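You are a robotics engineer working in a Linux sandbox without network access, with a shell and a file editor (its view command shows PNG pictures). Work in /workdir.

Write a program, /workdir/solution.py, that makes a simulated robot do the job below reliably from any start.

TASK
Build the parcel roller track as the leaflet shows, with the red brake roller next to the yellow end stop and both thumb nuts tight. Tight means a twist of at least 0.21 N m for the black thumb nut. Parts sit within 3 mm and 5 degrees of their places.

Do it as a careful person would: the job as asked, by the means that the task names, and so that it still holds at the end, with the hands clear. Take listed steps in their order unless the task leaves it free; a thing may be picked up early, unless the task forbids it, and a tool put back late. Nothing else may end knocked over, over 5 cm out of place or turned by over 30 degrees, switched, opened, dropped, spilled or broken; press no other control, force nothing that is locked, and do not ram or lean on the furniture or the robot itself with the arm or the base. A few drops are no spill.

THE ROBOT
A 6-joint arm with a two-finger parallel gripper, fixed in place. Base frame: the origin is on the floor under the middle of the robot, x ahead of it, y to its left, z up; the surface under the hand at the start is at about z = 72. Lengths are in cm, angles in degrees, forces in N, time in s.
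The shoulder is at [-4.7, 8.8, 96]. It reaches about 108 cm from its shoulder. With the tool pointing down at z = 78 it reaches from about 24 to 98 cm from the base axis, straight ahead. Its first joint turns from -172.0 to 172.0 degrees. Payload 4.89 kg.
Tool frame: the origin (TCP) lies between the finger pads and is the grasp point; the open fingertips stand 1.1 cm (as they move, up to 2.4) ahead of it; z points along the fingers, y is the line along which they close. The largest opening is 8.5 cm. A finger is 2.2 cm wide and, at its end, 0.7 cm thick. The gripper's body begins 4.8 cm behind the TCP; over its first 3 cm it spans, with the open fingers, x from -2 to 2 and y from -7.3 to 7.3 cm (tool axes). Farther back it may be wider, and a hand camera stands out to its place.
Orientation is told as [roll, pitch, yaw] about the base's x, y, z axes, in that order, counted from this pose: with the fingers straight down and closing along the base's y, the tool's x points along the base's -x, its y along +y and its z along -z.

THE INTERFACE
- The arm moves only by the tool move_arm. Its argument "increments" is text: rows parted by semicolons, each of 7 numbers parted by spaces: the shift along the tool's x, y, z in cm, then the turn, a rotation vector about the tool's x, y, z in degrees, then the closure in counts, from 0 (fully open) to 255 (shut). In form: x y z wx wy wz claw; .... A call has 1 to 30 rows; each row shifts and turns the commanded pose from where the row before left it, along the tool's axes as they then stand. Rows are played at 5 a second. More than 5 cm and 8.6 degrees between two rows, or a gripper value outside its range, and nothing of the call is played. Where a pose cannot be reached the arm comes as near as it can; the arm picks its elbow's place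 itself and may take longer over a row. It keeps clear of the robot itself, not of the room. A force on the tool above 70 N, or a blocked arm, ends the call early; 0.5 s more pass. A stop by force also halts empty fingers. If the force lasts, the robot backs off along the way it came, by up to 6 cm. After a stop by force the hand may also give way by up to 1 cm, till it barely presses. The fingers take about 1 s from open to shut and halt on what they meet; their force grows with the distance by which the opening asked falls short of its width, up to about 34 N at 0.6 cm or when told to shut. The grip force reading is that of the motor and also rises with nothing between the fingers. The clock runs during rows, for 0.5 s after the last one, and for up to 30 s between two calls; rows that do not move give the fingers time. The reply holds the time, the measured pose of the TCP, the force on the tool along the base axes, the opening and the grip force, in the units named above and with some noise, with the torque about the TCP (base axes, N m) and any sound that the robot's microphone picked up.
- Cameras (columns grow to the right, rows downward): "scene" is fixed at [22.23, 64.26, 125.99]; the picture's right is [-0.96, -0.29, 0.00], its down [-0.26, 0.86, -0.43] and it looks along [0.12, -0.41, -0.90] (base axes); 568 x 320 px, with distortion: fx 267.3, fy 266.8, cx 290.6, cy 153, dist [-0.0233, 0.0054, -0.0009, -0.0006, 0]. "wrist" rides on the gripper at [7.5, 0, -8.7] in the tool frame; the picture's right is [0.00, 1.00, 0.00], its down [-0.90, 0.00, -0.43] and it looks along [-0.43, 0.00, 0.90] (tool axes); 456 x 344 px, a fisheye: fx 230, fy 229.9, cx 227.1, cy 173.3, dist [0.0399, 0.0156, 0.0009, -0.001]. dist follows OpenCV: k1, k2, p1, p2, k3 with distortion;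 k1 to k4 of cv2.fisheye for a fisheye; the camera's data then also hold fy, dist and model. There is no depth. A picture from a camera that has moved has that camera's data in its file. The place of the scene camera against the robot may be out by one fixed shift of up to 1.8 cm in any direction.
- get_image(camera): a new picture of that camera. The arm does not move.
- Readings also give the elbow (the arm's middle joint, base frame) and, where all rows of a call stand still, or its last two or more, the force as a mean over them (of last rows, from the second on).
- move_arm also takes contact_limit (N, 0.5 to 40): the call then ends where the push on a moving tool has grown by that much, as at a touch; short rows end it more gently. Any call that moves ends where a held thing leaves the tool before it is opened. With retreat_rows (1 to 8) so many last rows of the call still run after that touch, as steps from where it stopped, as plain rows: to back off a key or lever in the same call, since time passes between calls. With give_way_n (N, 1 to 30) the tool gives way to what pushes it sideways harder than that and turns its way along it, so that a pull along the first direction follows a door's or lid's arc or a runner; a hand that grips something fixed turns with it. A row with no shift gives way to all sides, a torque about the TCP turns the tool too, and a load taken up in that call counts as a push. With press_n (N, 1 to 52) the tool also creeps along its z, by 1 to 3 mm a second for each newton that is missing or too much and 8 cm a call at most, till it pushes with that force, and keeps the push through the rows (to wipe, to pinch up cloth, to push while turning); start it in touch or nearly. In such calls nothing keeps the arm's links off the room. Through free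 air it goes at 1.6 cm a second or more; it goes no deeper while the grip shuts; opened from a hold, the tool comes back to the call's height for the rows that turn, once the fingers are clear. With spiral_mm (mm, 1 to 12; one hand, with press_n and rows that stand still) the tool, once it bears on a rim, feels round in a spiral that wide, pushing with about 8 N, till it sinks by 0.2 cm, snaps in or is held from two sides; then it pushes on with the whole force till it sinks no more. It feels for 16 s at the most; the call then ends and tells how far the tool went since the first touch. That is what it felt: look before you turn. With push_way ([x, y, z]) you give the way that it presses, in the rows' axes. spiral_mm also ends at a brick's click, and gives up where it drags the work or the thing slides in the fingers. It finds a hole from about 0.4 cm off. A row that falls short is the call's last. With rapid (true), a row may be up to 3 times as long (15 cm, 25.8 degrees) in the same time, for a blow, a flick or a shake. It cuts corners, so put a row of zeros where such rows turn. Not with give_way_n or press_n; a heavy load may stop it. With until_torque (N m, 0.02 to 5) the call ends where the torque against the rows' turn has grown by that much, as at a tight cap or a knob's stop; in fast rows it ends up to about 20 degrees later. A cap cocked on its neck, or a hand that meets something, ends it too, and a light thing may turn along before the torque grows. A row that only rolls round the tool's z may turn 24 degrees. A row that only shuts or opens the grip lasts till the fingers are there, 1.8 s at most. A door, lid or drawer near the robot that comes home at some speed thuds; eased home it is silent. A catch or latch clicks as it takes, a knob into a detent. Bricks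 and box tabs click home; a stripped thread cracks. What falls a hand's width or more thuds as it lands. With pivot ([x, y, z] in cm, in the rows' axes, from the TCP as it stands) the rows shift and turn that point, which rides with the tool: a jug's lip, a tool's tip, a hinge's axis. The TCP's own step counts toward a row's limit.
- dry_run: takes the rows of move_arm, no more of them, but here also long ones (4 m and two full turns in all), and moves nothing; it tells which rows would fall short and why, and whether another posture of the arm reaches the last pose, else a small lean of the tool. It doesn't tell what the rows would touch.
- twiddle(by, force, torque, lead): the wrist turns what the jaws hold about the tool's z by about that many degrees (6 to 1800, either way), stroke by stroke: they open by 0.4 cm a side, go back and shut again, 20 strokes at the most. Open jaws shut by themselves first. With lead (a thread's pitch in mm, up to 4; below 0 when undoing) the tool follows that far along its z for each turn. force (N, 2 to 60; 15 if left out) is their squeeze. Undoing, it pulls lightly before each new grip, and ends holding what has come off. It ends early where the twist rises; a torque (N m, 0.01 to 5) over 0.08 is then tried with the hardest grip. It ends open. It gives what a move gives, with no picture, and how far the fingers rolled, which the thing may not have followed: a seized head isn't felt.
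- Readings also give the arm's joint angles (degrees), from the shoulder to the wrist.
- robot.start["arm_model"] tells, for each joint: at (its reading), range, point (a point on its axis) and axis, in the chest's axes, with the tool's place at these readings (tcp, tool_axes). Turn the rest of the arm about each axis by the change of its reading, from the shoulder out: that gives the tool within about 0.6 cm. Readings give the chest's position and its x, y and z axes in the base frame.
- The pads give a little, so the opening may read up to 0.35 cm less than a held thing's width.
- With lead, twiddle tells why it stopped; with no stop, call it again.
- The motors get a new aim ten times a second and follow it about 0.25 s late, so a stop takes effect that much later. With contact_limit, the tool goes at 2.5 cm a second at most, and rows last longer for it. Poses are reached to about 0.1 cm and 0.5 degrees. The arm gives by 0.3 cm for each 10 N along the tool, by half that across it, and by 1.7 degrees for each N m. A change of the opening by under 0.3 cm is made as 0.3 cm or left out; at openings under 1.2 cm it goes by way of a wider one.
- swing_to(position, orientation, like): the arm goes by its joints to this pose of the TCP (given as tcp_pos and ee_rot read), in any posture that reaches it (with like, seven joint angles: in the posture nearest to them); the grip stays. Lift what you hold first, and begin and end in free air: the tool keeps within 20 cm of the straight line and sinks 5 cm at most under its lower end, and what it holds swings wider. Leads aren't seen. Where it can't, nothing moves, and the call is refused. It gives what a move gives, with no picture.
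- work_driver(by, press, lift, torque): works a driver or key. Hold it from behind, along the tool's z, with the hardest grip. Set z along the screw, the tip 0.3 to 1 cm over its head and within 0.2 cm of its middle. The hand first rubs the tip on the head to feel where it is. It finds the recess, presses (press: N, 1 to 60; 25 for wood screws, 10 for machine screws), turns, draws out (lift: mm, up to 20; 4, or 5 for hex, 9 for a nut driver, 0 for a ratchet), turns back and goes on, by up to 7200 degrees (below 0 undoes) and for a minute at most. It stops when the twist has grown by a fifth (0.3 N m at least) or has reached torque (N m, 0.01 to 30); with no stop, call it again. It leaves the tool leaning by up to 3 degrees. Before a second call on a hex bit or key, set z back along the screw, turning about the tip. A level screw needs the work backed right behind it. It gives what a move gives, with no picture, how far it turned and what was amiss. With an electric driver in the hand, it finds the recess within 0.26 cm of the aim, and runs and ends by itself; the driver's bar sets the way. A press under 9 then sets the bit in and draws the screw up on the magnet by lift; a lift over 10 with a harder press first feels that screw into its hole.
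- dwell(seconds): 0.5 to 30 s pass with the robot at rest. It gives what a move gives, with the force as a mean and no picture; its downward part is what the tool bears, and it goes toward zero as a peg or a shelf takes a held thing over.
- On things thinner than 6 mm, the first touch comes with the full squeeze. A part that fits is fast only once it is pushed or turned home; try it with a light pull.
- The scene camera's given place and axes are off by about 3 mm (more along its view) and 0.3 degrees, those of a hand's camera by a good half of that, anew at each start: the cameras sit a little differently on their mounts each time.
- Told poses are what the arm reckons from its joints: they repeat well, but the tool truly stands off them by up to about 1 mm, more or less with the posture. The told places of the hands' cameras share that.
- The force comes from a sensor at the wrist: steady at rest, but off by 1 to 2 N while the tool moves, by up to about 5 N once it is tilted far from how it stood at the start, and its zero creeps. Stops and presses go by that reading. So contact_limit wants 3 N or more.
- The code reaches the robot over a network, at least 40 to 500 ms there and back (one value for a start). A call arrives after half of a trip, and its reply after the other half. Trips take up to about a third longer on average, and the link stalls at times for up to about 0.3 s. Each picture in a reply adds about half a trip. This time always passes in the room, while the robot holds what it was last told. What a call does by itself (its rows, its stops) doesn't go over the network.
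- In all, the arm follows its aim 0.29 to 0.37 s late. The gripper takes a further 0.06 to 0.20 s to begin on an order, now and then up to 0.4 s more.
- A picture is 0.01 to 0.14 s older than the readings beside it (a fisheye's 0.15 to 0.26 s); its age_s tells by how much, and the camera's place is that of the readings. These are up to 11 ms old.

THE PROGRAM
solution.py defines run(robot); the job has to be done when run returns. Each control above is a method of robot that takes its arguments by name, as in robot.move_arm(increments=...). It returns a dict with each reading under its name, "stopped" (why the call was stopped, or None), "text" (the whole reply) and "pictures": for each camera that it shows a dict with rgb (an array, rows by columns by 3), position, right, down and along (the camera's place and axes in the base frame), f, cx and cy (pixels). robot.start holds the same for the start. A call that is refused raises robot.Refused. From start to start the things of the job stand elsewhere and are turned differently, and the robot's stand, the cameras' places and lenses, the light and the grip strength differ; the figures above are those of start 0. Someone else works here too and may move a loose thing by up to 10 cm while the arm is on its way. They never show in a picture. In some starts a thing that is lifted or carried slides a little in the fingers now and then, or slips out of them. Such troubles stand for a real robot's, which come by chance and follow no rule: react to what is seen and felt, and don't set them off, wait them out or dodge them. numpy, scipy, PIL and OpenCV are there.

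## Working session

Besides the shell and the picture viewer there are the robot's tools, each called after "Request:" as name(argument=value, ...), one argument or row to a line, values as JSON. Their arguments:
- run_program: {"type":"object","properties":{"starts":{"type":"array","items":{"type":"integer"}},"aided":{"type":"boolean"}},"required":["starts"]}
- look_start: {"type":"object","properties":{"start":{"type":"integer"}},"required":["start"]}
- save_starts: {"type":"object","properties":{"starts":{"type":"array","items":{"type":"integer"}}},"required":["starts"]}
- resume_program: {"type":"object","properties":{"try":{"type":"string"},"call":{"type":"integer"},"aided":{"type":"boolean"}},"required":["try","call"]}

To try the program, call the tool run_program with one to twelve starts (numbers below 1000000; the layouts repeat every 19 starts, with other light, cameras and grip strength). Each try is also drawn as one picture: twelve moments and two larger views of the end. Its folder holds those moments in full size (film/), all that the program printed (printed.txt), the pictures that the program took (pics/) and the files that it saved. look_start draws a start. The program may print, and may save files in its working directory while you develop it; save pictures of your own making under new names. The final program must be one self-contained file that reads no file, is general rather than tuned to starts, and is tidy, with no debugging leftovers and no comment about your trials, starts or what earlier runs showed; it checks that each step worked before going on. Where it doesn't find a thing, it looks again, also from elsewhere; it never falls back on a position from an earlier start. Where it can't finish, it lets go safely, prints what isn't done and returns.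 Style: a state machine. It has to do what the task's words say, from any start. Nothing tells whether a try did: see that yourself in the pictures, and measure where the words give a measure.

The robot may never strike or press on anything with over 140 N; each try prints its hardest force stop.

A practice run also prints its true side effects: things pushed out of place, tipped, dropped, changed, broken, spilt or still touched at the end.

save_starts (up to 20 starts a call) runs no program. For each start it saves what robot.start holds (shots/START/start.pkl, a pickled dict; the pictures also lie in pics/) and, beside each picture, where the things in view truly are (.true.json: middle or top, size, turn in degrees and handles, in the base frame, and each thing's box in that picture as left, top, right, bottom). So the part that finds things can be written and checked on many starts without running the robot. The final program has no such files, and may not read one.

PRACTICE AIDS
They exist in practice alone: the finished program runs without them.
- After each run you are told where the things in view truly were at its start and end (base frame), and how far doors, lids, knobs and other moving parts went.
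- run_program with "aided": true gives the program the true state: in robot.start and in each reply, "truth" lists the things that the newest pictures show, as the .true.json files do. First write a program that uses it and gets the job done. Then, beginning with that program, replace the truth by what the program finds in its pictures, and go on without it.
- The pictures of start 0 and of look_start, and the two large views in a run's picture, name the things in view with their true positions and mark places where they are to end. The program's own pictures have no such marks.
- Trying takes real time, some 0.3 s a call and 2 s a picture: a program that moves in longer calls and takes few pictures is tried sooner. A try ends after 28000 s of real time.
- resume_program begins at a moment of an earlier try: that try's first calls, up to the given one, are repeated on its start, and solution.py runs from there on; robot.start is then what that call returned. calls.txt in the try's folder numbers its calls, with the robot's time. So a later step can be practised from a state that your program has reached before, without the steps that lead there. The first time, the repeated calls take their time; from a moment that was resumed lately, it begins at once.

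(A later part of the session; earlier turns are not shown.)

```bash
cd /workdir && cat src/d_find.py
```

```text
# ---------------------------------------------------------------- finding the things

Thing = namedtuple("Thing", "name shape pose rating")
STOP_ROLLS = [(0, 0.0)] + list(product((-40, -20, 20, 40), (0.0, 0.6, -0.6)))
UPRIGHT, UPSIDE_DOWN = 20.0, 155.0
FLAT_LIES = [np.eye(3), turn(X, 180)]
TILTED_LIES = [turn(Z, yaw) @ turn(X, tilt) for tilt in (45, 90) for yaw in range(0, 360, 24)]
ANY_POSE = {ROLLER: (1.0, 1.0, 1.0, 6.0, 0.0, 6.0),
            STOP: (1.0, 1.0, 1.0, 5.0, 8.0, 6.0), TIPPED_STOP: (1.0, 1.0, 1.0, 5.0, 8.0, 6.0),
            NUT: (1.0, 1.0, 1.0, 3.0, 3.0, 0.0), TUMBLED_NUT: (1.0, 1.0, 1.0, 8.0, 8.0, 0.0)}


def frame_pattern(shapes_on):
    rails = both_sides(patch((-15.5, 15.5), (8.45, 8.45)))
    around = both_sides(np.vstack([patch((-14, 14), (12.5, 13.5), 1), patch((19, 20), (-8, 8), 1)]))
    pattern = [(blue, RAIL_TOP - 0.3, rails, 0.25), (blue, 2.5, rails, 0.15),
               (blue, 1.0, patch((-7, 6), (-3, 3), 1), -0.5), (blue, RAIL_TOP, around, -0.5)]
    if STOP in shapes_on:
        pattern.append((yellow, RAIL_TOP + 2 * STOP_HALF[2], patch((12.9, 14.9), (-7, 7)), 0.35))
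    else:
        pattern.append((blue, RAIL_TOP, patch((12.3, 15.5), (-8, 8)), 0.35))
    if ROLLER not in shapes_on:
        pattern.append((blue, PLATE_TOP, patch((-14.5, -11.5), (-7, 7)), 0.25))
    return pattern


def guess_frame(views, centre, radius, step, count, filled=()):
    """Likely poses of the frame, with these seats filled, by its colour, as (score, pose)."""
    yaws = np.arange(0, 360, 8 * step)
    scores, grid = match(views, frame_pattern([seat.shape for seat in filled]), centre, radius, step, yaws)
    return best_places(scores, grid, yaws, count, 4 * step, 30)


def roller_guesses(view, centre, radius):
    body = patch((-1, 1), (-7, 7), 0.25)
    pattern = [(edge_field, 0, both_sides(patch((1.65, 1.65), (-7, 7), 0.25)), 0.25), (edge_field, 0, body, 0.2),
               (edge_field, 0, both_sides(patch((-1.25, 1.25), (7.4, 7.9), 0.25)), -0.4),
               (edge_field, 0, both_sides(patch((-0.5, 0.5), (8.4, 9.2), 0.25)), 0.15),
               (tinted, 0, body, -0.3), (red, 0, body, 0.4)]
    yaws = np.arange(0, 180, 5)
    scores, grid = match([view], pattern, centre + 3.5 * Z, radius, 0.25, yaws)
    return [pose for _, pose in best_places(scores, grid, yaws, 12, 2.0, 20, 180)]


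def stop_guesses(view, centre, radius):
    around = both_sides(np.vstack([patch((2.8, 3.3), (-8, 8)), patch((-2, 2), (9.5, 10))]))
    pattern = [(yellow, 0, patch((-1.25, 1.25), (-7.5, 7.5), 0.25), 1.0), (yellow, 0, around, -1.0)]
    yaws = np.arange(0, 180, 4)
    scores, grid = match([view], pattern, centre + 3.5 * Z, radius, 0.25, yaws)
    return [pose for score, pose in best_places(scores, grid, yaws, 3, 6.0) if score > 0.3]


def nut_guesses(view, centre, radius):
    normals = np.exp(1j * np.linspace(0, np.pi, 10, endpoint=False))
    pattern = [(edge_field, NUT_HALF, both_sides(np.outer([0.3, 0.45, 1.35, 1.55], [n.real, n.imag])), 0.1 * n * n)
               for n in normals]
    pattern.append((tinted, NUT_HALF, NUT.top[:, :2], -0.3))
    return [pose for height in (1.5, 7.0)
            for _, pose in best_places(*match([view], pattern, centre + height * Z, radius, 0.15, [0.0]), [0.0], 5, 2.0)]


def tumbled_nut_guesses(view, centre, radius):
    spot, around = circle(0 * Z, Z, 0.7, 12)[:, :2], circle(0 * Z, Z, 2.1, 24)[:, :2]
    pattern = [(lightness, 0, spot, -1.0), (lightness, 0, around, 1.0), (tinted, 0, spot, -1.0)]
    scores, grid = match([view], pattern, centre + 1.5 * Z, radius, 0.25, [0.0])
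    dark = [pose for _, pose in best_places(scores, grid, [0.0], 30, 2.0) if darkness([view], pose.p) > 0.2]
    return dark[:6] + nut_guesses(view, centre, radius)


def darkness(views, places):
    """How much darker than nearly all round it a nut-sized spot at each of the places looks."""
    contrast = 0
    for view in views:
        sight = unit(np.reshape(places, (-1, 3)).mean(0) - view.eye)
        side = unit(np.cross(sight, view.axes[1]))
        ring = circle(0 * Z, Z, 1.0, 16)[:, :2] @ [side, np.cross(sight, side)]
        spot, around = (lightness(view.colours_at(places[..., None, :] + r * ring)[0]) for r in (0.8, 2.0))
        contrast = contrast + (np.percentile(around, 25, axis=-1) - spot.mean(-1)) / len(views)
    return contrast


def outlines(views, shape, pose):
    """For each view: edge samples and their directions in the room, and their places along the shape."""
    local = [shape.outline(pose.to_local(view.eye)) for view in views]
    return [(view, pose.to_world(rows[:, :3]), rows[:, 3:] @ pose.R.T, rows[:, 1]) for view, rows in zip(views, local)]


def shift_grid(point, eye, width, heights):
    """Shifts that take a point to all these heights along the line of sight, and up to `width` aside."""
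    ticks = np.arange(-width, width + 0.1, 0.2)
    shifts = np.stack(np.meshgrid(ticks, ticks, heights - point[2]), -1).reshape(-1, 3)
    shifts[:, :2] += shifts[:, 2:] * (point - eye)[:2] / (point - eye)[2]
    return shifts


def place_whole(views, shape, pose, eye, width, heights):
    """Shifts a small thing to where its outline matches best."""
    shifts = shift_grid(pose.p, eye, width, heights)
    scores = sum(view.edges_at(points, directions, shifts[:, None]).mean(1)
                 for view, points, directions, _ in outlines(views, shape, pose))
    return pose.shifted(shifts[scores.argmax()])


def place_ends(views, shape, pose, eye, width, heights):
    """Looks for the two ends of a long thing, and takes the pair that matches best at its length."""
    seen = outlines(views, shape, pose)
    ends, moves, scores = pose.to_world([-shape.half * Y, shape.half * Y]), [], []
    for side, end in zip((-1, 1), ends):
        shifts = shift_grid(end, eye, width, heights)
        score = sum(view.edges_at(points[side * y > shape.waist], directions[side * y > shape.waist], shifts[:, None]).mean(1)
                    for view, points, directions, y in seen) / len(views)
        best = np.argsort(-score)[:200]
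        moves.append(shifts[best])
        scores.append(score[best])
    lengths = np.linalg.norm(ends[1] + moves[1] - (ends[0] + moves[0])[:, None], axis=-1)
    total = scores[0][:, None] + scores[1] - np.maximum(np.abs(lengths - 2 * shape.half) - 0.15, 0)
    i, j = np.unravel_index(np.argsort(-total, axis=None)[:600], total.shape)
    total = total[i, j]
    for view, points, directions, y in seen:
        middle = np.abs(y) < shape.waist
        share = 0.5 + y[middle, None] / (2 * shape.half)
        shifts = moves[0][i, None] * (1 - share) + moves[1][j, None] * share
        total += view.edges_at(points[middle], directions[middle], shifts).mean(1) / len(views)
    a, b = ends[0] + moves[0][i[total.argmax()]], ends[1] + moves[1][j[total.argmax()]]
    across = unit(np.cross(b - a, Z))
    return Pose((a + b) / 2, np.stack([across, unit(b - a), np.cross(across, unit(b - a))], 1))


def rate(views, shape, pose, others=()):
    """0 to 1: the share of the outline that lies on edges, in each of the shape's zones alike."""
    edges = [find_edges(view, shape, pose, others, 2) for view in views]
    hits = np.concatenate([e.found & e.aligned & (np.abs(e.offsets) < 0.9) for e in edges])
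    zones = shape.zones(pose.to_local(np.vstack([e.points for e in edges])))
    return float(np.prod([(hits[zone].sum() + 1.0) / (zone.sum() + 3) for zone in zones]) ** (1 / len(zones)))


def tint_of(views, shape, pose, feature):
    """The mean of a colour feature over the thing's top."""
    maps = [view.colours_at(pose.to_world(shape.top)) for view in views]
    return sum(feature(colours)[seen].sum() for colours, seen in maps) / max(sum(seen.sum() for _, seen in maps), 1)


def identify(views, shape, pose, others=()):
    """Names the thing by its colour, and rates it."""
    rating = rate(views, shape, pose, others)
    if isinstance(shape, StopShape):
        return Thing(END_STOP, shape, pose, rating * min(1.0, 1.5 * tint_of(views, shape, pose, yellow)))
    if shape is ROLLER and tint_of(views, shape, pose, red) > 0.4:
        return Thing(BRAKE_ROLLER, shape, pose, rating)
    if shape is TUMBLED_NUT and angle_between(pose.R[:, 2], Z) < UPSIDE_DOWN:
        rating *= ramp(darkness(views, pose.p), -0.3, 0.35)
    rating *= min(1.0, 1.05 - tint_of(views, shape, pose, tinted))
    return Thing(STEEL_ROLLER if shape is ROLLER else THUMB_NUT, shape, pose, rating)


def overlap(shape, a, b):
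    """Whether two things of one shape would lie in each other at these poses."""
    offset = np.abs(a.to_local(b.p))
    return np.hypot(offset[0], offset[2]) < shape.girth and offset[1] < 1.7 * shape.half


def hole_contrast(views, pose):
    """How much the places of the stop's holes on its upper face differ from what is round them."""
    contrasts = [0.0]
    for view, y in product(views, (-STUD_Y, STUD_Y)):
        rings = np.vstack([circle([0, y, STOP_HALF[2]], Z, radius, 12)[:, :3] for radius in (0.2, 0.9)])
        colours, seen = view.colours_at(pose.to_world(rings))
        face = np.median(colours[12:], axis=0)
        if seen.all():
            contrasts.append(np.linalg.norm(colours[:12] - face, axis=1).mean() / (np.linalg.norm(face) + 1))
    return np.mean(contrasts[1:] or contrasts)


def settle(views, shape, pose, eye, width, heights):
    """Finds a thing's shape and pose from a guess that lies on the right line of sight from `eye`."""
    def trimmed(shape, pose):
        return shape, fit_shape(views, shape, pose, ANY_POSE[shape], reaches=(3, 2, 2)).pose

    if shape is ROLLER:
        return trimmed(ROLLER, place_ends(views, ROLLER, pose, eye, width, heights))
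    if isinstance(shape, StopShape):
        pose = place_ends(views, shape, pose, eye, width, heights)
        rolled = [Pose(pose.p - depth * Z, pose.R @ turn(Y, roll)) for roll, depth in STOP_ROLLS]
        pose = best_fit(views, TIPPED_STOP, rolled, ANY_POSE[shape]).pose
        return trimmed(STOP if hole_contrast(views, pose) > 0.12 else TIPPED_STOP, pose)
    if shape is NUT:
        return trimmed(NUT, place_whole(views, NUT, Pose.upright(pose.p), eye, width, heights))
    lies = [pose] + [place_whole(views, shape, Pose(pose.p, R), eye, width, heights) for R in FLAT_LIES]
    places = pose.p + shift_grid(pose.p, eye, 0.4, heights)
    middle = places[darkness(views, places).argmax()]
    if darkness(views, middle) > 0.15:
        heights = np.arange(max(middle[2] - 1.2, heights[0]), middle[2] + 1.3, 0.3)
        tilted = [place_whole(views, shape, Pose(middle, R), eye, 0.6, heights) for R in TILTED_LIES]
        lies += sorted(tilted, key=lambda lie: -merit(views, shape, lie))[:4]
    pose = best_fit(views, shape, lies, ANY_POSE[shape], reaches=(3, 2, 2)).pose
    return trimmed(NUT, Pose.upright(pose.p)) if angle_between(pose.R[:, 2], Z) < UPRIGHT else (shape, pose)


def find_things(views, shape, centre, radius, known=()):
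    """The things of a shape round a point of the bench, apart from the known ones (shape, pose)."""
    guesses = {ROLLER: roller_guesses, STOP: stop_guesses, NUT: nut_guesses, TUMBLED_NUT: tumbled_nut_guesses}[shape]
    heights = centre[2] + np.arange(shape.lowest, shape.highest, 0.35)
    things = []
    for view in views:
        for pose in guesses(view, centre, radius):
            if any(t.rating > SURE and np.linalg.norm(view.project(t.pose.p) - view.project(pose.p)) < 10 for t in things):
                continue
            for width in shape.search_widths:
                things.append(identify(views, *settle(views, shape, pose, view.eye, width, heights)))
                pose = things[-1].pose
                if not 0.6 * DOUBTFUL < things[-1].rating < SURE:
                    break
    kept, taken = [], [pose for other, pose in known if type(other) is type(shape)]
    for thing in sorted(things, key=lambda t: -t.rating):
        if thing.rating > DOUBTFUL and not any(overlap(shape, pose, thing.pose) for pose in taken):
            kept.append(thing)
            taken.append(thing.pose)
    return kept
```

```bash
cd /workdir && cat src/e_arm.py src/e_grasp.py
```

```text
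# ---------------------------------------------------------------- the arm

FULL_OPENING = 8.5
ELBOW, LAST_JOINT = 3, 6
OUT_OF_REACH = "out of reach"


class Arm:
    """Moves the tool to poses in the base frame and keeps track of the pose last commanded."""

    def __init__(self, robot):
        self.robot = robot
        self.reading = robot.start
        self.aim = self.pose
        self.claw = self.counts(self.opening)
        model = robot.start["arm_model"]
        self.chest = Pose(np.array(robot.start["chest position"], float), np.array(robot.start["chest axes"], float).T)
        self.joint_zero, self.joint_range = np.array(model["at"], float), np.array(model["range"], float)
        self.joint_points, self.joint_axes = np.array(model["point"], float), np.array(model["axis"], float)
        self.tool_zero = Pose(np.array(model["tcp"], float), Rotation.from_matrix(np.array(model["tool_axes"]).T).as_matrix())

    @property
    def pose(self):
        roll, pitch, yaw = self.reading["ee_rot"]
        return Pose.tool(self.reading["tcp_pos"], yaw, pitch, roll)

    @property
    def opening(self):
        return float(self.reading["width"])

    @property
    def joints(self):
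        return np.array(self.reading["joint angles"], float)

    @staticmethod
    def counts(opening):
        return int(np.clip(round(255 * (1 - opening / FULL_OPENING)), 0, 255))

    def bearing(self, point):
        """The first joint's angle with the tool over this point."""
        offset = point - self.chest.to_world(self.joint_points[0])
        sideways = abs((self.tool_zero.p - self.joint_points[0]) @ self.joint_axes[1])
        return heading(offset) - np.degrees(np.arcsin(min(sideways / max(np.hypot(*offset[:2]), 1e-6), 1)))

    def forward(self, joints):
        """The tool's pose and its Jacobian (per degree)."""
        link, points, axes = self.chest, [], []
        for point, axis, change in zip(self.joint_points, self.joint_axes, joints - self.joint_zero):
            points.append(link.to_world(point))
            axes.append(link.R @ axis)
            R = turn(axis, change)
            link = link @ Pose(point - R @ point, R)
        tool = link @ self.tool_zero
        return tool, np.hstack([np.radians(np.cross(axes, tool.p - np.array(points))), axes]).T

    def reaches(self, pose, elbow_margin=16.0):
        """Whether the arm gets there with its elbow still bent by so much."""
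        joints = self.joint_zero.copy()
        joints[0] = self.bearing(pose.p)
        joints[LAST_JOINT] = wrap(joints[0] - pose.tool_angles()[2])
        low, high = self.joint_range.T.copy()
        low[ELBOW] = elbow_margin
        for _ in range(40):
            tool, jacobian = self.forward(joints)
            miss = np.r_[pose.p - tool.p, Rotation.from_matrix(pose.R @ tool.R.T).as_rotvec(degrees=True)]
            if np.abs(miss).max() < 0.03:
                return True
            step = jacobian.T @ np.linalg.solve(jacobian @ jacobian.T + 1e-4 * np.eye(6), miss)
            joints = np.clip(joints + step / max(1, np.abs(step).max() / 20), low, high)
        return False

    def _rows(self, targets, step):
        """Rows along straight lines; the hand turns the way round that keeps its last joint in range."""
        rows, pose = [], self.aim
        angles = pose.tool_angles()
        told_yaw = self.joints[0] - self.joints[LAST_JOINT]
        angles[2] = told_yaw + wrap(angles[2] - told_yaw)
        for target in targets:
            start, goal = pose.p, target.tool_angles()
            goal[2] = self.bearing(target.p) + wrap(goal[2] - self.bearing(target.p))
            count = int(max(1, np.ceil(np.linalg.norm(target.p - start) / step), np.ceil(np.abs(goal - angles).sum() / 8)))
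            for share in np.arange(1, count + 1) / count:
                roll, pitch, yaw = angles + share * (goal - angles)
                following = Pose.tool(start + share * (target.p - start), yaw, pitch, roll)
                change = pose.inverse() @ following
                rows.append(np.r_[change.p, Rotation.from_matrix(change.R).as_rotvec(degrees=True)])
                pose = following
            angles = goal
        return rows

    def play(self, rows, **options):
        """Plays rows with the present grip; returns why the arm stopped early, or None."""
        for first in range(0, len(rows), 30):
            text = "; ".join(" ".join(f"{v:.4f}" for v in row) + f" {self.claw}" for row in rows[first:first + 30])
            self.reading = self.robot.move_arm(increments=text, **options)
            if self.reading["stopped"] or OUT_OF_REACH in self.reading["text"]:
                return self.reading["stopped"] or OUT_OF_REACH
        return None

    def resync(self):
        self.aim = self.pose

    def move(self, *targets, step=4.0, rest=2, **options):
        """Goes through the poses; returns why the arm stopped early, or None."""
        stopped = self.play(self._rows(targets, step) + [np.zeros(6)] * rest, **options)
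        self.aim = targets[-1]
        lagging = np.abs(self.aim.to_local(self.pose.p)).max() > 0.12 or self.aim.angle_to(self.pose) > 0.63
        if stopped or (rest and lagging):
            self.resync()
        return stopped

    def align(self, target):
        """Goes to a near pose and trims away what the readings still show of an error."""
        goal = target
        for _ in range(4):
            stopped = self.move(goal, step=1.5)
            shift = target.p - self.pose.p
            twist = Rotation.from_matrix(target.R @ self.pose.R.T).as_rotvec(degrees=True)
            shift, twist = shift * (np.abs(shift) > [0.055, 0.055, 0.3]), twist * (np.abs(twist) > 0.31)
            if stopped or not (shift.any() or twist.any()):
                break
            goal = Pose(self.aim.p + 0.8 * shift, Rotation.from_rotvec(0.8 * twist, degrees=True).as_matrix() @ self.aim.R)
        return stopped

    def grip(self, opening):
        self.claw = self.counts(opening)
        self.play([np.zeros(6)])

    def press(self, force, **options):
        """Pushes on along the fingers with this force."""
        stopped = self.play([np.zeros(6)] * 12, press_n=force, **options)
        self.resync()
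        return stopped

    def twiddle(self, **options):
        self.reading = self.robot.twiddle(**options)
        self.claw = self.counts(self.opening)
        self.resync()
        return self.reading["stopped"]
# ---------------------------------------------------------------- grasps

# width: as the gripper reads it; holds: how far behind the part's middle the TCP is put; loosest: how far it may be;
# over_studs: the height of its middle when carried over the studs; let_go: how far over its seat it may be let go;
# slack: how far from its seat (x, y, z of the frame) it may be seen and count as seated.
Handling = namedtuple("Handling", "width holds loosest over_studs let_go slack")
HANDLING = {ROLLER: Handling(3.12, (0.8, 1.4, 1.85), 2.1, 12.8, 1.0, (0.3, 0.25, 0.4)),
            STOP: Handling(3.0, (1.3, 1.9), 2.6, 12.2, 0.5, (0.6, 0.6, 0.4)),
            NUT: Handling(2.84, (1.75,), 2.6, 11.6, 1.1, (0.8, 0.8, 1.3)),
            TIPPED_STOP: Handling(2.8, (2.3,), 2.8, 12.2, None, None),
            TUMBLED_NUT: Handling(2.84, (1.55,), 2.2, 11.6, None, None)}
Grasp = namedtuple("Grasp", "pose opening")

FINGERTIP = 2.3
# A finger seen from its side: along the tool's z, and outward from its pad.
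FINGER_PROFILE = [(FINGERTIP, 0.0), (FINGERTIP, 0.4), (FINGERTIP, 0.75), (1.5, 0.85), (0.7, 0.95), (-0.2, 1.1), (-1.0, 1.2),
                  (-1.1, 2.2), (-1.1, 3.2), (-2.0, 3.6), (-3.0, 4.0), (-4.0, 4.5), (-4.8, 5.0)]
CAMERA = np.array([7.5, 0.0, -8.7])
BODY_POINTS = (list(product((-2.0, 0.0, 2.0), np.linspace(-7.3, 7.3, 11), (-4.8,)))
               + list(product((-3.7, 3.7, 6.0, 7.5, 9.5), (-2.5, 0.0, 2.5), (-8.2,))))
PART_IN_HAND = (turn(Z, 90) @ TOOL_DOWN).T


def hand_points(opening):
    return np.array([(x, side * (opening / 2 + outward), z) for x in (-1.1, -0.4, 0.4, 1.1) for side in (-1, 1)
                     for z, outward in FINGER_PROFILE] + BODY_POINTS)


def clearance(points, obstacles):
    """The least distance of the points from the obstacles (shape, pose); below 0 inside one."""
    least = np.inf
    for shape, pose in obstacles:
        local = pose.to_local(points)[:, None]
        beyond = np.maximum(shape.boxes[:, 0] - local, local - shape.boxes[:, 1])
        least = min(least, (np.linalg.norm(np.maximum(beyond, 0), axis=-1) + np.minimum(beyond.max(-1), 0)).min())
    return least


def hand_turns(thing, bearing):
    """The ways to turn the hand for a thing, as (cost, lean, axes); a lean lowers the camera's side."""
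    lie, tilt = thing.pose.R, angle_between(thing.pose.R[:, 2], Z)
    yaws, leans = [(0.0, bearing + wrap(thing.pose.yaw + 90 - bearing, 180))], [0, 8, 14, 20, 26]
    rolls, best_lean = (0, -10, 10, -20, 20, -30, 30) if thing.shape is ROLLER else (0,), 0
    if thing.name == THUMB_NUT:
        yaws, leans = [(abs(by) / 120, bearing + 10 + by) for by in range(-175, 151, 25)], leans + [-12, -24]
    if thing.shape is TUMBLED_NUT:
        if tilt < UPSIDE_DOWN:
            yaws = [(abs(by) / 20, heading(-lie[:, 2]) + by) for by in (0, -8, 8, -16, 16)]
        lie, best_lean = np.eye(3), 0 if tilt < UPSIDE_DOWN else 26
    for (yaw_cost, yaw), lean, roll in product(yaws, leans, rolls):
        R = lie @ turn(Z, yaw - heading(lie[:, 0])) @ TOOL_DOWN @ turn(X, roll) @ turn(Y, -lean)
        yield yaw_cost + abs(lean - best_lean) / 20 + abs(roll) / 30, lean, R


def grasp_risk(grasp, thing, obstacles, bench_z, failed):
    """The cost of a hand that comes near other things, can't see the thing, or repeats a failed grasp."""
    points, eye = grasp.pose.to_world(hand_points(grasp.opening)), grasp.pose.to_world(CAMERA)
    room = min(clearance(points, obstacles), points[:, 2].min() - bench_z + 0.15)
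    hidden = any(behind_boxes(pose.to_local([thing.pose.p]), pose.to_local(eye), shape.boxes, 0.4)[0]
                 for shape, pose in obstacles)
    repeats = sum(max(1 - np.linalg.norm(grasp.pose.p - old.p) / 2.5 - grasp.pose.angle_to(old) / 60, 0) for old in failed)
    return 8 * max(0.25 - room, 0) + 2.5 * hidden + 2 * repeats


def rated_grasps(thing, bearing, obstacles, bench_z, failed):
    """Grasps of a thing, the plainest and least risky first."""
    holds = HANDLING[thing.shape].holds
    shifts = (0,) if thing.name == THUMB_NUT else (0, -1.3, 1.3, -2.6, 2.6, -4, 4)
    queue = []
    for (cost, lean, R), shift, hold, opening in product(hand_turns(thing, bearing), shifts, holds, (4.6, 3.9)):
        pose = Pose(thing.pose.p + shift * thing.pose.R[:, 1], R).backed(hold + 0.02 * abs(lean))
        cost += abs(shift) / 4 + hold - holds[0] + 0.5 * (4.6 - opening)
        heapq.heappush(queue, (cost, len(queue), Grasp(pose, opening), False))
    while queue:
        cost, number, grasp, with_risk = heapq.heappop(queue)
        if with_risk:
            yield grasp
        else:
            heapq.heappush(queue, (cost + grasp_risk(grasp, thing, obstacles, bench_z, failed), number, grasp, True))


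def squeezed(tool, part):
    """A part's pose in the hand once the pads have centred it and set it straight."""
    local = tool.inverse() @ part
    up = local.R[:, 2]
    return Pose(local.p * [1, 0, 1], turn(Y, np.degrees(np.arctan2(-up[0], -up[2]))) @ PART_IN_HAND)
```

```bash
cd /workdir && sed -n 1,290p src/f_task.py
```

```text
# ---------------------------------------------------------------- the job

Seat = namedtuple("Seat", "name shape place")
SEATS = ([Seat(STEEL_ROLLER, ROLLER, (x, 0.0, 3.8)) for x in reversed(SLOTS[:4])]
         + [Seat(BRAKE_ROLLER, ROLLER, (SLOTS[4], 0.0, 3.8)), Seat(END_STOP, STOP, tuple(STOP_PLACE))]
         + [Seat(THUMB_NUT, NUT, (STUD_X, y, 8.6)) for y in (-STUD_Y, STUD_Y)])

# The work lies ahead of the robot, between these distances from its base.
NEAR_REACH, MID_REACH, FAR_REACH = 35.0, 60.0, 105.0
# Heights of the TCP over the bench.
TRAVEL_HEIGHT, SURVEY_HEIGHT, OVERVIEW_HEIGHT = 15.0, 20.0, 29.0
# The height of a carried roller's middle where it need not pass the studs.
OVER_ROLLERS = 8.4
# Places to look for parts from, in the frame's axes; a look takes in SURVEY_RADIUS round its place.
LOOKOUTS = list(product((-48, -32, -14, 6, 26, 40), (0, -16, 12)))
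SURVEY_RADIUS = 20.0
# Views of the frame from all sides: the TCP's place in the frame's axes, the hand's turn and its lean.
CALIBRATION_VIEWS = (((0, 0, 21), 0, 0), ((0, 0, 14), 0, -22), ((0, 0, 15), -90, 0), ((0, 0, 15), -180, 0), ((-6, 0, 14), -90, 20))
PART_SUPPORT = 0.4
RELEASE_OPENING, TOPPLE_ANGLE = 4.1, 58.0
THREAD_PITCH_MM, TIGHT_TORQUE, NUT_TRAVEL = 1.25, 0.35, 0.7
MAX_TRIES, MAX_STEPS = 10, 300

State = Enum("State", "FIND_FRAME CALIBRATE CHOOSE FIND_PART PICK CARRY INSERT CHECK TIGHTEN TOPPLE_STOP TOPPLE_NUT PUT_BACK INSPECT DONE GIVE_UP")


class Slipped(Exception):
    """The part has left the fingers."""


class Blocked(Exception):
    """The arm stopped short on a way that should have been free."""


def inward(point):
    """The level direction from a point towards the middle of the arm's reach."""
    return unit(point * [1, 1, 0]) * np.sign(MID_REACH - np.hypot(*point[:2]))


class Builder:
    """The state machine: each state is the method of its name and returns the next state."""

    def __init__(self, robot):
        self.robot, self.arm = robot, Arm(robot)
        self.mount = self.white = self.frame = None
        self.filled, self.tight, self.tries = set(), set(), Counter()
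        self.seat = None
        self.part, self.views = None, []
        self.held, self.misses = None, 0
        self.nut_shape, self.first_places = NUT, {}
        self.last_seen, self.neighbours, self.failed_grasps, self.ruled_out = {}, [], [], []

    def step(self, state):
        try:
            return getattr(self, state.name.lower())()
        except Slipped:
            self.held = None
            self.last_seen[self.seat.shape] = self.arm.pose.p
            return State.CHOOSE
        except (Blocked, self.robot.Refused):
            self.back_off()
            if self.mount is None:
                return State.FIND_FRAME
            return State.PUT_BACK if self.held else State.CHOOSE

    def back_off(self):
        """Gently up from whatever stopped the arm; in free air, also back towards the middle of its reach."""
        self.arm.resync()
        self.arm.move(self.arm.aim.shifted(2 * Z), step=1, contact_limit=20)
        if self.arm.aim.p[2] > self.bench_z + TRAVEL_HEIGHT:
            self.arm.move(self.arm.aim.straight_down().shifted(5 * inward(self.arm.aim.p)), step=1, contact_limit=20)

    # ---- what is known

    @property
    def bench_z(self):
        return self.frame.p[2] if self.frame else BENCH_Z

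    def seat_pose(self, seat):
        return self.frame @ Pose.upright(seat.place)

    def seated(self, without=None):
        return [(seat.shape, self.seat_pose(seat)) for seat in SEATS if seat in self.filled and seat != without]

    def in_hand(self):
        return [(self.part.shape, self.arm.pose @ self.held)] if self.held else []

    def things_beside(self, thing):
        """The other loose things (shape, pose) of the last survey."""
        return [(other.shape, other.pose) for other in self.neighbours if other.rating > LIKELY
                and not (other.name == thing.name and overlap(thing.shape, other.pose, thing.pose))]

    def seat_of(self, thing):
        """The seat for things of its name that this one sits in, if any."""
        offsets = {seat: np.abs(self.frame.to_local(thing.pose.p) - seat.place) for seat in SEATS
                   if (seat.name, seat.shape) == (thing.name, thing.shape)}
        return next((seat for seat in offsets if (offsets[seat] < HANDLING[seat.shape].slack).all()), None)

    def unfinished(self):
        return [seat for seat in SEATS if seat not in (self.tight if seat.shape is NUT else self.filled)]

    def reopen(self, seat):
        """Notes that the seat's part isn't in it, and is to be looked for from there."""
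        self.filled.discard(seat)
        self.tight.discard(seat)
        self.last_seen[seat.shape] = self.seat_pose(seat).p

    # ---- moving

    def facing(self, point, yaw):
        """The yaw, or its opposite, that has the camera on the robot's side of the hand."""
        bearing = self.arm.bearing(point)
        return bearing + wrap(yaw - bearing, 180)

    def within_reach(self, *poses):
        """The poses, moved together towards the middle of the arm's reach until it gets to them all."""
        for _ in range(30):
            if all(map(self.arm.reaches, poses)):
                break
            way = inward(np.mean([pose.p for pose in poses], axis=0))
            poses = [pose.shifted(2 * way) for pose in poses]
        return poses

    def keep_hold(self, stopped):
        if self.held and ("left the tool" in (stopped or "") or self.arm.opening < HANDLING[self.part.shape].width - 0.6):
            raise Slipped
        return stopped

    def go(self, *targets, **options):
        if self.keep_hold(self.arm.move(*targets, **options)):
            raise Blocked

    def lower(self, target, step, force):
        """Goes to the target or to the first touch; returns whether it touched."""
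        stopped = self.keep_hold(self.arm.move(target, step=step, contact_limit=force))
        if stopped == OUT_OF_REACH:
            raise Blocked
        return bool(stopped)

    def travel(self, target, opening=None):
        """Up, across and gently down to a pose in free air, ready for a picture. The hand turns without a lean."""
        start, safe = self.arm.aim, self.bench_z + TRAVEL_HEIGHT
        near = np.linalg.norm((target.p - start.p)[:2]) < 1 and start.angle_to(target) < 6
        if not near and start.p[2] < safe - 0.3:
            start = start.at_height(safe)
            self.go(start, step=3, rest=0)
        if opening:
            self.arm.claw = self.arm.counts(opening)
        way = [target if near else target.at_height(max(safe, target.p[2]))]
        if start.straight_down().angle_to(target.straight_down()) > 30:
            way[:0] = [self.within_reach(pose.straight_down())[0] for pose in (start, way[0])
                       if angle_between(pose.R[:, 2], -Z) > 3]
        if target.p[2] >= safe or (near and target.p[2] >= start.p[2]):
            return self.go(*way, step=3.5, rest=3)
        if not near:
            self.go(*way, step=3.5, rest=0)
        self.go(target, step=1, rest=3, contact_limit=12)

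    def let_go(self):
        self.held = None
        self.arm.grip(RELEASE_OPENING)
        self.go(self.arm.aim.shifted(6 * Z), step=2, rest=3)

    def tool_for(self, part_pose):
        """Where the tool is when the held part lies level there, lengthwise like that pose."""
        yaw = self.facing(part_pose.p, part_pose.yaw + 90) - 90
        return Pose.upright(part_pose.p, yaw) @ self.held.inverse()

    def bring_over(self, goal):
        """Lifts the held part and takes it, low and along the frame's middle line, to above the goal."""
        shape, part = self.part.shape, self.arm.aim @ self.held
        start, end = self.frame.to_local(part.p), self.frame.to_local(goal.p)
        tips = self.frame.to_local(np.vstack([pose.to_world([-shape.half * Y, shape.half * Y]) for pose in (part, goal)]))
        height = HANDLING[shape].over_studs if tips[:, 0].max() > SLOTS[-1] + 2 else OVER_ROLLERS
        z = self.bench_z + max(height, end[2] + 2.5)
        if part.p[2] < z - 0.3:
            self.go(self.arm.aim.shifted(min(2.5, z - part.p[2]) * Z), step=1, rest=0, contact_limit=20)
        way = [Pose.upright(part.p, part.yaw).at_height(z) @ self.held.inverse()]
        if shape is not NUT and abs(start[0] - end[0]) > 3:
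            corner = [start[0], end[1], 0] if abs(end[1]) < abs(start[1]) else [end[0], start[1], 0]
            way.append(self.tool_for(Pose(self.frame.to_world(corner), self.frame.R).at_height(z)))
        self.go(*filter(self.arm.reaches, way), self.tool_for(goal.at_height(z)), step=3, rest=3)

    # ---- looking

    def look(self):
        return View(self.robot.get_image(camera="wrist")["pictures"]["wrist"], self.arm.opening, self.mount, self.white)

    def survey(self, centre):
        """Two views of a place on the bench, from side by side."""
        above = Pose.tool(centre, self.facing(centre, self.frame.yaw + 90)).at_height(self.bench_z + SURVEY_HEIGHT)
        views = []
        poses = self.within_reach(*[above @ Pose.upright([-1, side * 6.5, 0]) for side in (-1, 1)])
        for pose in sorted(poses, key=lambda pose: np.linalg.norm(pose.p - self.arm.aim.p)):
            self.travel(pose, FULL_OPENING)
            views.append(self.look())
        return views

    def look_over(self, seat):
        """A close view of a seat, with the open fingers straight over it."""
        place = self.seat_pose(seat).p
        self.travel(Pose.tool(place + 6.5 * Z, self.facing(place, self.frame.yaw + 90)), 4.6)
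        return [self.look()]

    def frame_with(self, pose):
        """The frame's shape as far as it is built, and the things that hide parts of it at this pose."""
        shape = FRAME_WITH_STOP if any(seat.shape is STOP for seat in self.filled) else FRAME
        others = [(seat.shape, pose @ Pose.upright(seat.place)) for seat in self.filled if seat.shape is not STOP]
        return shape, others + self.in_hand()

    def fit_frame(self, views, guess):
        shape, others = self.frame_with(guess)
        spread = LEVEL_ANY_HEIGHT if self.mount is None else LEVEL
        pose = fit_shape(views, shape, guess, spread, others, reaches=(7, 5, 4, 3, 2, 2)).pose
        return Thing("frame", shape, pose, rate(views, shape, pose, others))

    def track_frame(self, views):
        """Whether the frame still stands about where it stood; views from over it follow a small shift."""
        shape, others = self.frame_with(self.frame)
        rating = rate(views, shape, self.frame, others)
        if rating > SURE or sum(len(visible_outline(view, shape, self.frame, others)[0]) for view in views) < 60:
            return True
        guesses = [self.frame] + [self.frame.shifted(side * by * axis)
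                                  for by in (0.5, *range(1, 11)) for side in (-1, 1) for axis in self.frame.R.T[:2]]
        seen = max((self.fit_frame(views, guess) for guess in guesses), key=lambda thing: thing.rating)
        if seen.rating < max(rating + 0.12, DOUBTFUL):
            return rating > DOUBTFUL
        if np.linalg.norm(seen.pose.p - self.frame.p) > 1.5:
            return False
        if np.abs(self.frame.to_local(np.mean([view.eye for view in views], axis=0))[:2]).max() < RAIL_END + 2:
            self.frame = seen.pose
        return True

    def measure_hold(self, view):
        """Sees how the part lies in the fingers, in which it may have slid."""
        shape, tool = self.part.shape, self.arm.pose
        if shape is NUT:
            moves, spread = product([0], (0, 0.5, -0.4), [0]), (0.05, 0.08 + 0.1 * self.misses, 0.4, 0.5, 0.5, 0.0)
        else:
            moves, spread = product((0, -0.3, 0.3), (0, 0.5, -0.4, 1.0), (0, -5, 5)), (0.05, 0.4, 0.4, 1.5, 0.0, 0.3)
        starts = [tool @ Pose(self.held.p + [x, 0, z], turn(Y, pitch) @ self.held.R) for x, z, pitch in moves]
        fit = best_fit([view], shape, starts, spread)
        if fit.support > PART_SUPPORT:
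            self.held = squeezed(tool, fit.pose)

    def seen_in(self, views, seat):
        """The part in a seat, or None if the views don't show it sitting there."""
        pose, others = self.seat_pose(seat), self.seated(without=seat)
        if seat.shape is NUT:
            moves, spread = np.outer((0, 0.5, 1), NUT_TRAVEL * Z), (0.05, 0.05, 0.3, 0.0, 0.0, 0.0)
        else:
            moves, spread = np.outer((0, -0.25, 0.25), pose.R[:, 1]), (0.1, 0.2, 0.1, 0.5, 0.0, 0.5)
        fit = best_fit(views, seat.shape, map(pose.shifted, moves), spread, others, reaches=(4, 3, 2, 2))
        thing = identify(views, seat.shape, fit.pose, others)
        return thing if thing.rating > DOUBTFUL and self.seat_of(thing) == seat else None

    def frame_guesses(self):
        """Where the frame may be: where it last was, then by its colour from one viewpoint after another."""
        if self.frame:
            yield self.frame
        for bearing in (None, 60, 25, -10):
            if bearing is not None:
                self.travel(Pose.tool(turn(Z, bearing) @ [MID_REACH, 0, BENCH_Z + OVERVIEW_HEIGHT], bearing))
            views = [View(self.robot.get_image(camera="scene")["pictures"]["scene"]), self.look()]
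            guesses = guess_frame(views, self.bench_z * Z, FAR_REACH, 1.0, 8, self.filled)
            yield from [pose for score, pose in guesses
                        if score > DOUBTFUL and pose.p[0] > 0 and np.hypot(*pose.p[:2]) > NEAR_REACH][:2]

    def lookouts(self):
        """Where to look for the part: where its like was last seen, then in widening circles from there."""
        supply = self.frame.to_world([-32 if self.seat.shape is ROLLER else 26, 0, 0])
        x, y, _ = self.frame.to_local(self.last_seen.get(self.seat.shape, supply))
        others = sorted(LOOKOUTS, key=lambda place: np.hypot(place[0] - x, 2 * (place[1] - y)))
        first = (x, np.clip(y, -25, 12))
        return [self.frame.to_world([*place, 0]) for place in [first] + [p for p in others if np.hypot(*np.subtract(p, first)) > 5]]

    def plan_grasp(self, thing):
        """The best grasp that the arm can reach and lift from, or None."""
        obstacles = [(FRAME, self.frame)] + [(shape, pose) for shape, pose in self.seated() + self.things_beside(thing)
                                             if np.linalg.norm(pose.p - thing.pose.p) < 20]
        for grasp in rated_grasps(thing, self.arm.bearing(thing.pose.p), obstacles, self.bench_z, self.failed_grasps):
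            if self.arm.reaches(grasp.pose) and self.arm.reaches(grasp.pose.at_height(self.bench_z + TRAVEL_HEIGHT)):
                return grasp
        return None

    def look_closely(self, thing, sought, views):
        """Looks at a thing from just over its grasp, and makes it the part to fetch if it is really there."""
        grasp = self.plan_grasp(thing)
        if grasp is None:
            return False
```

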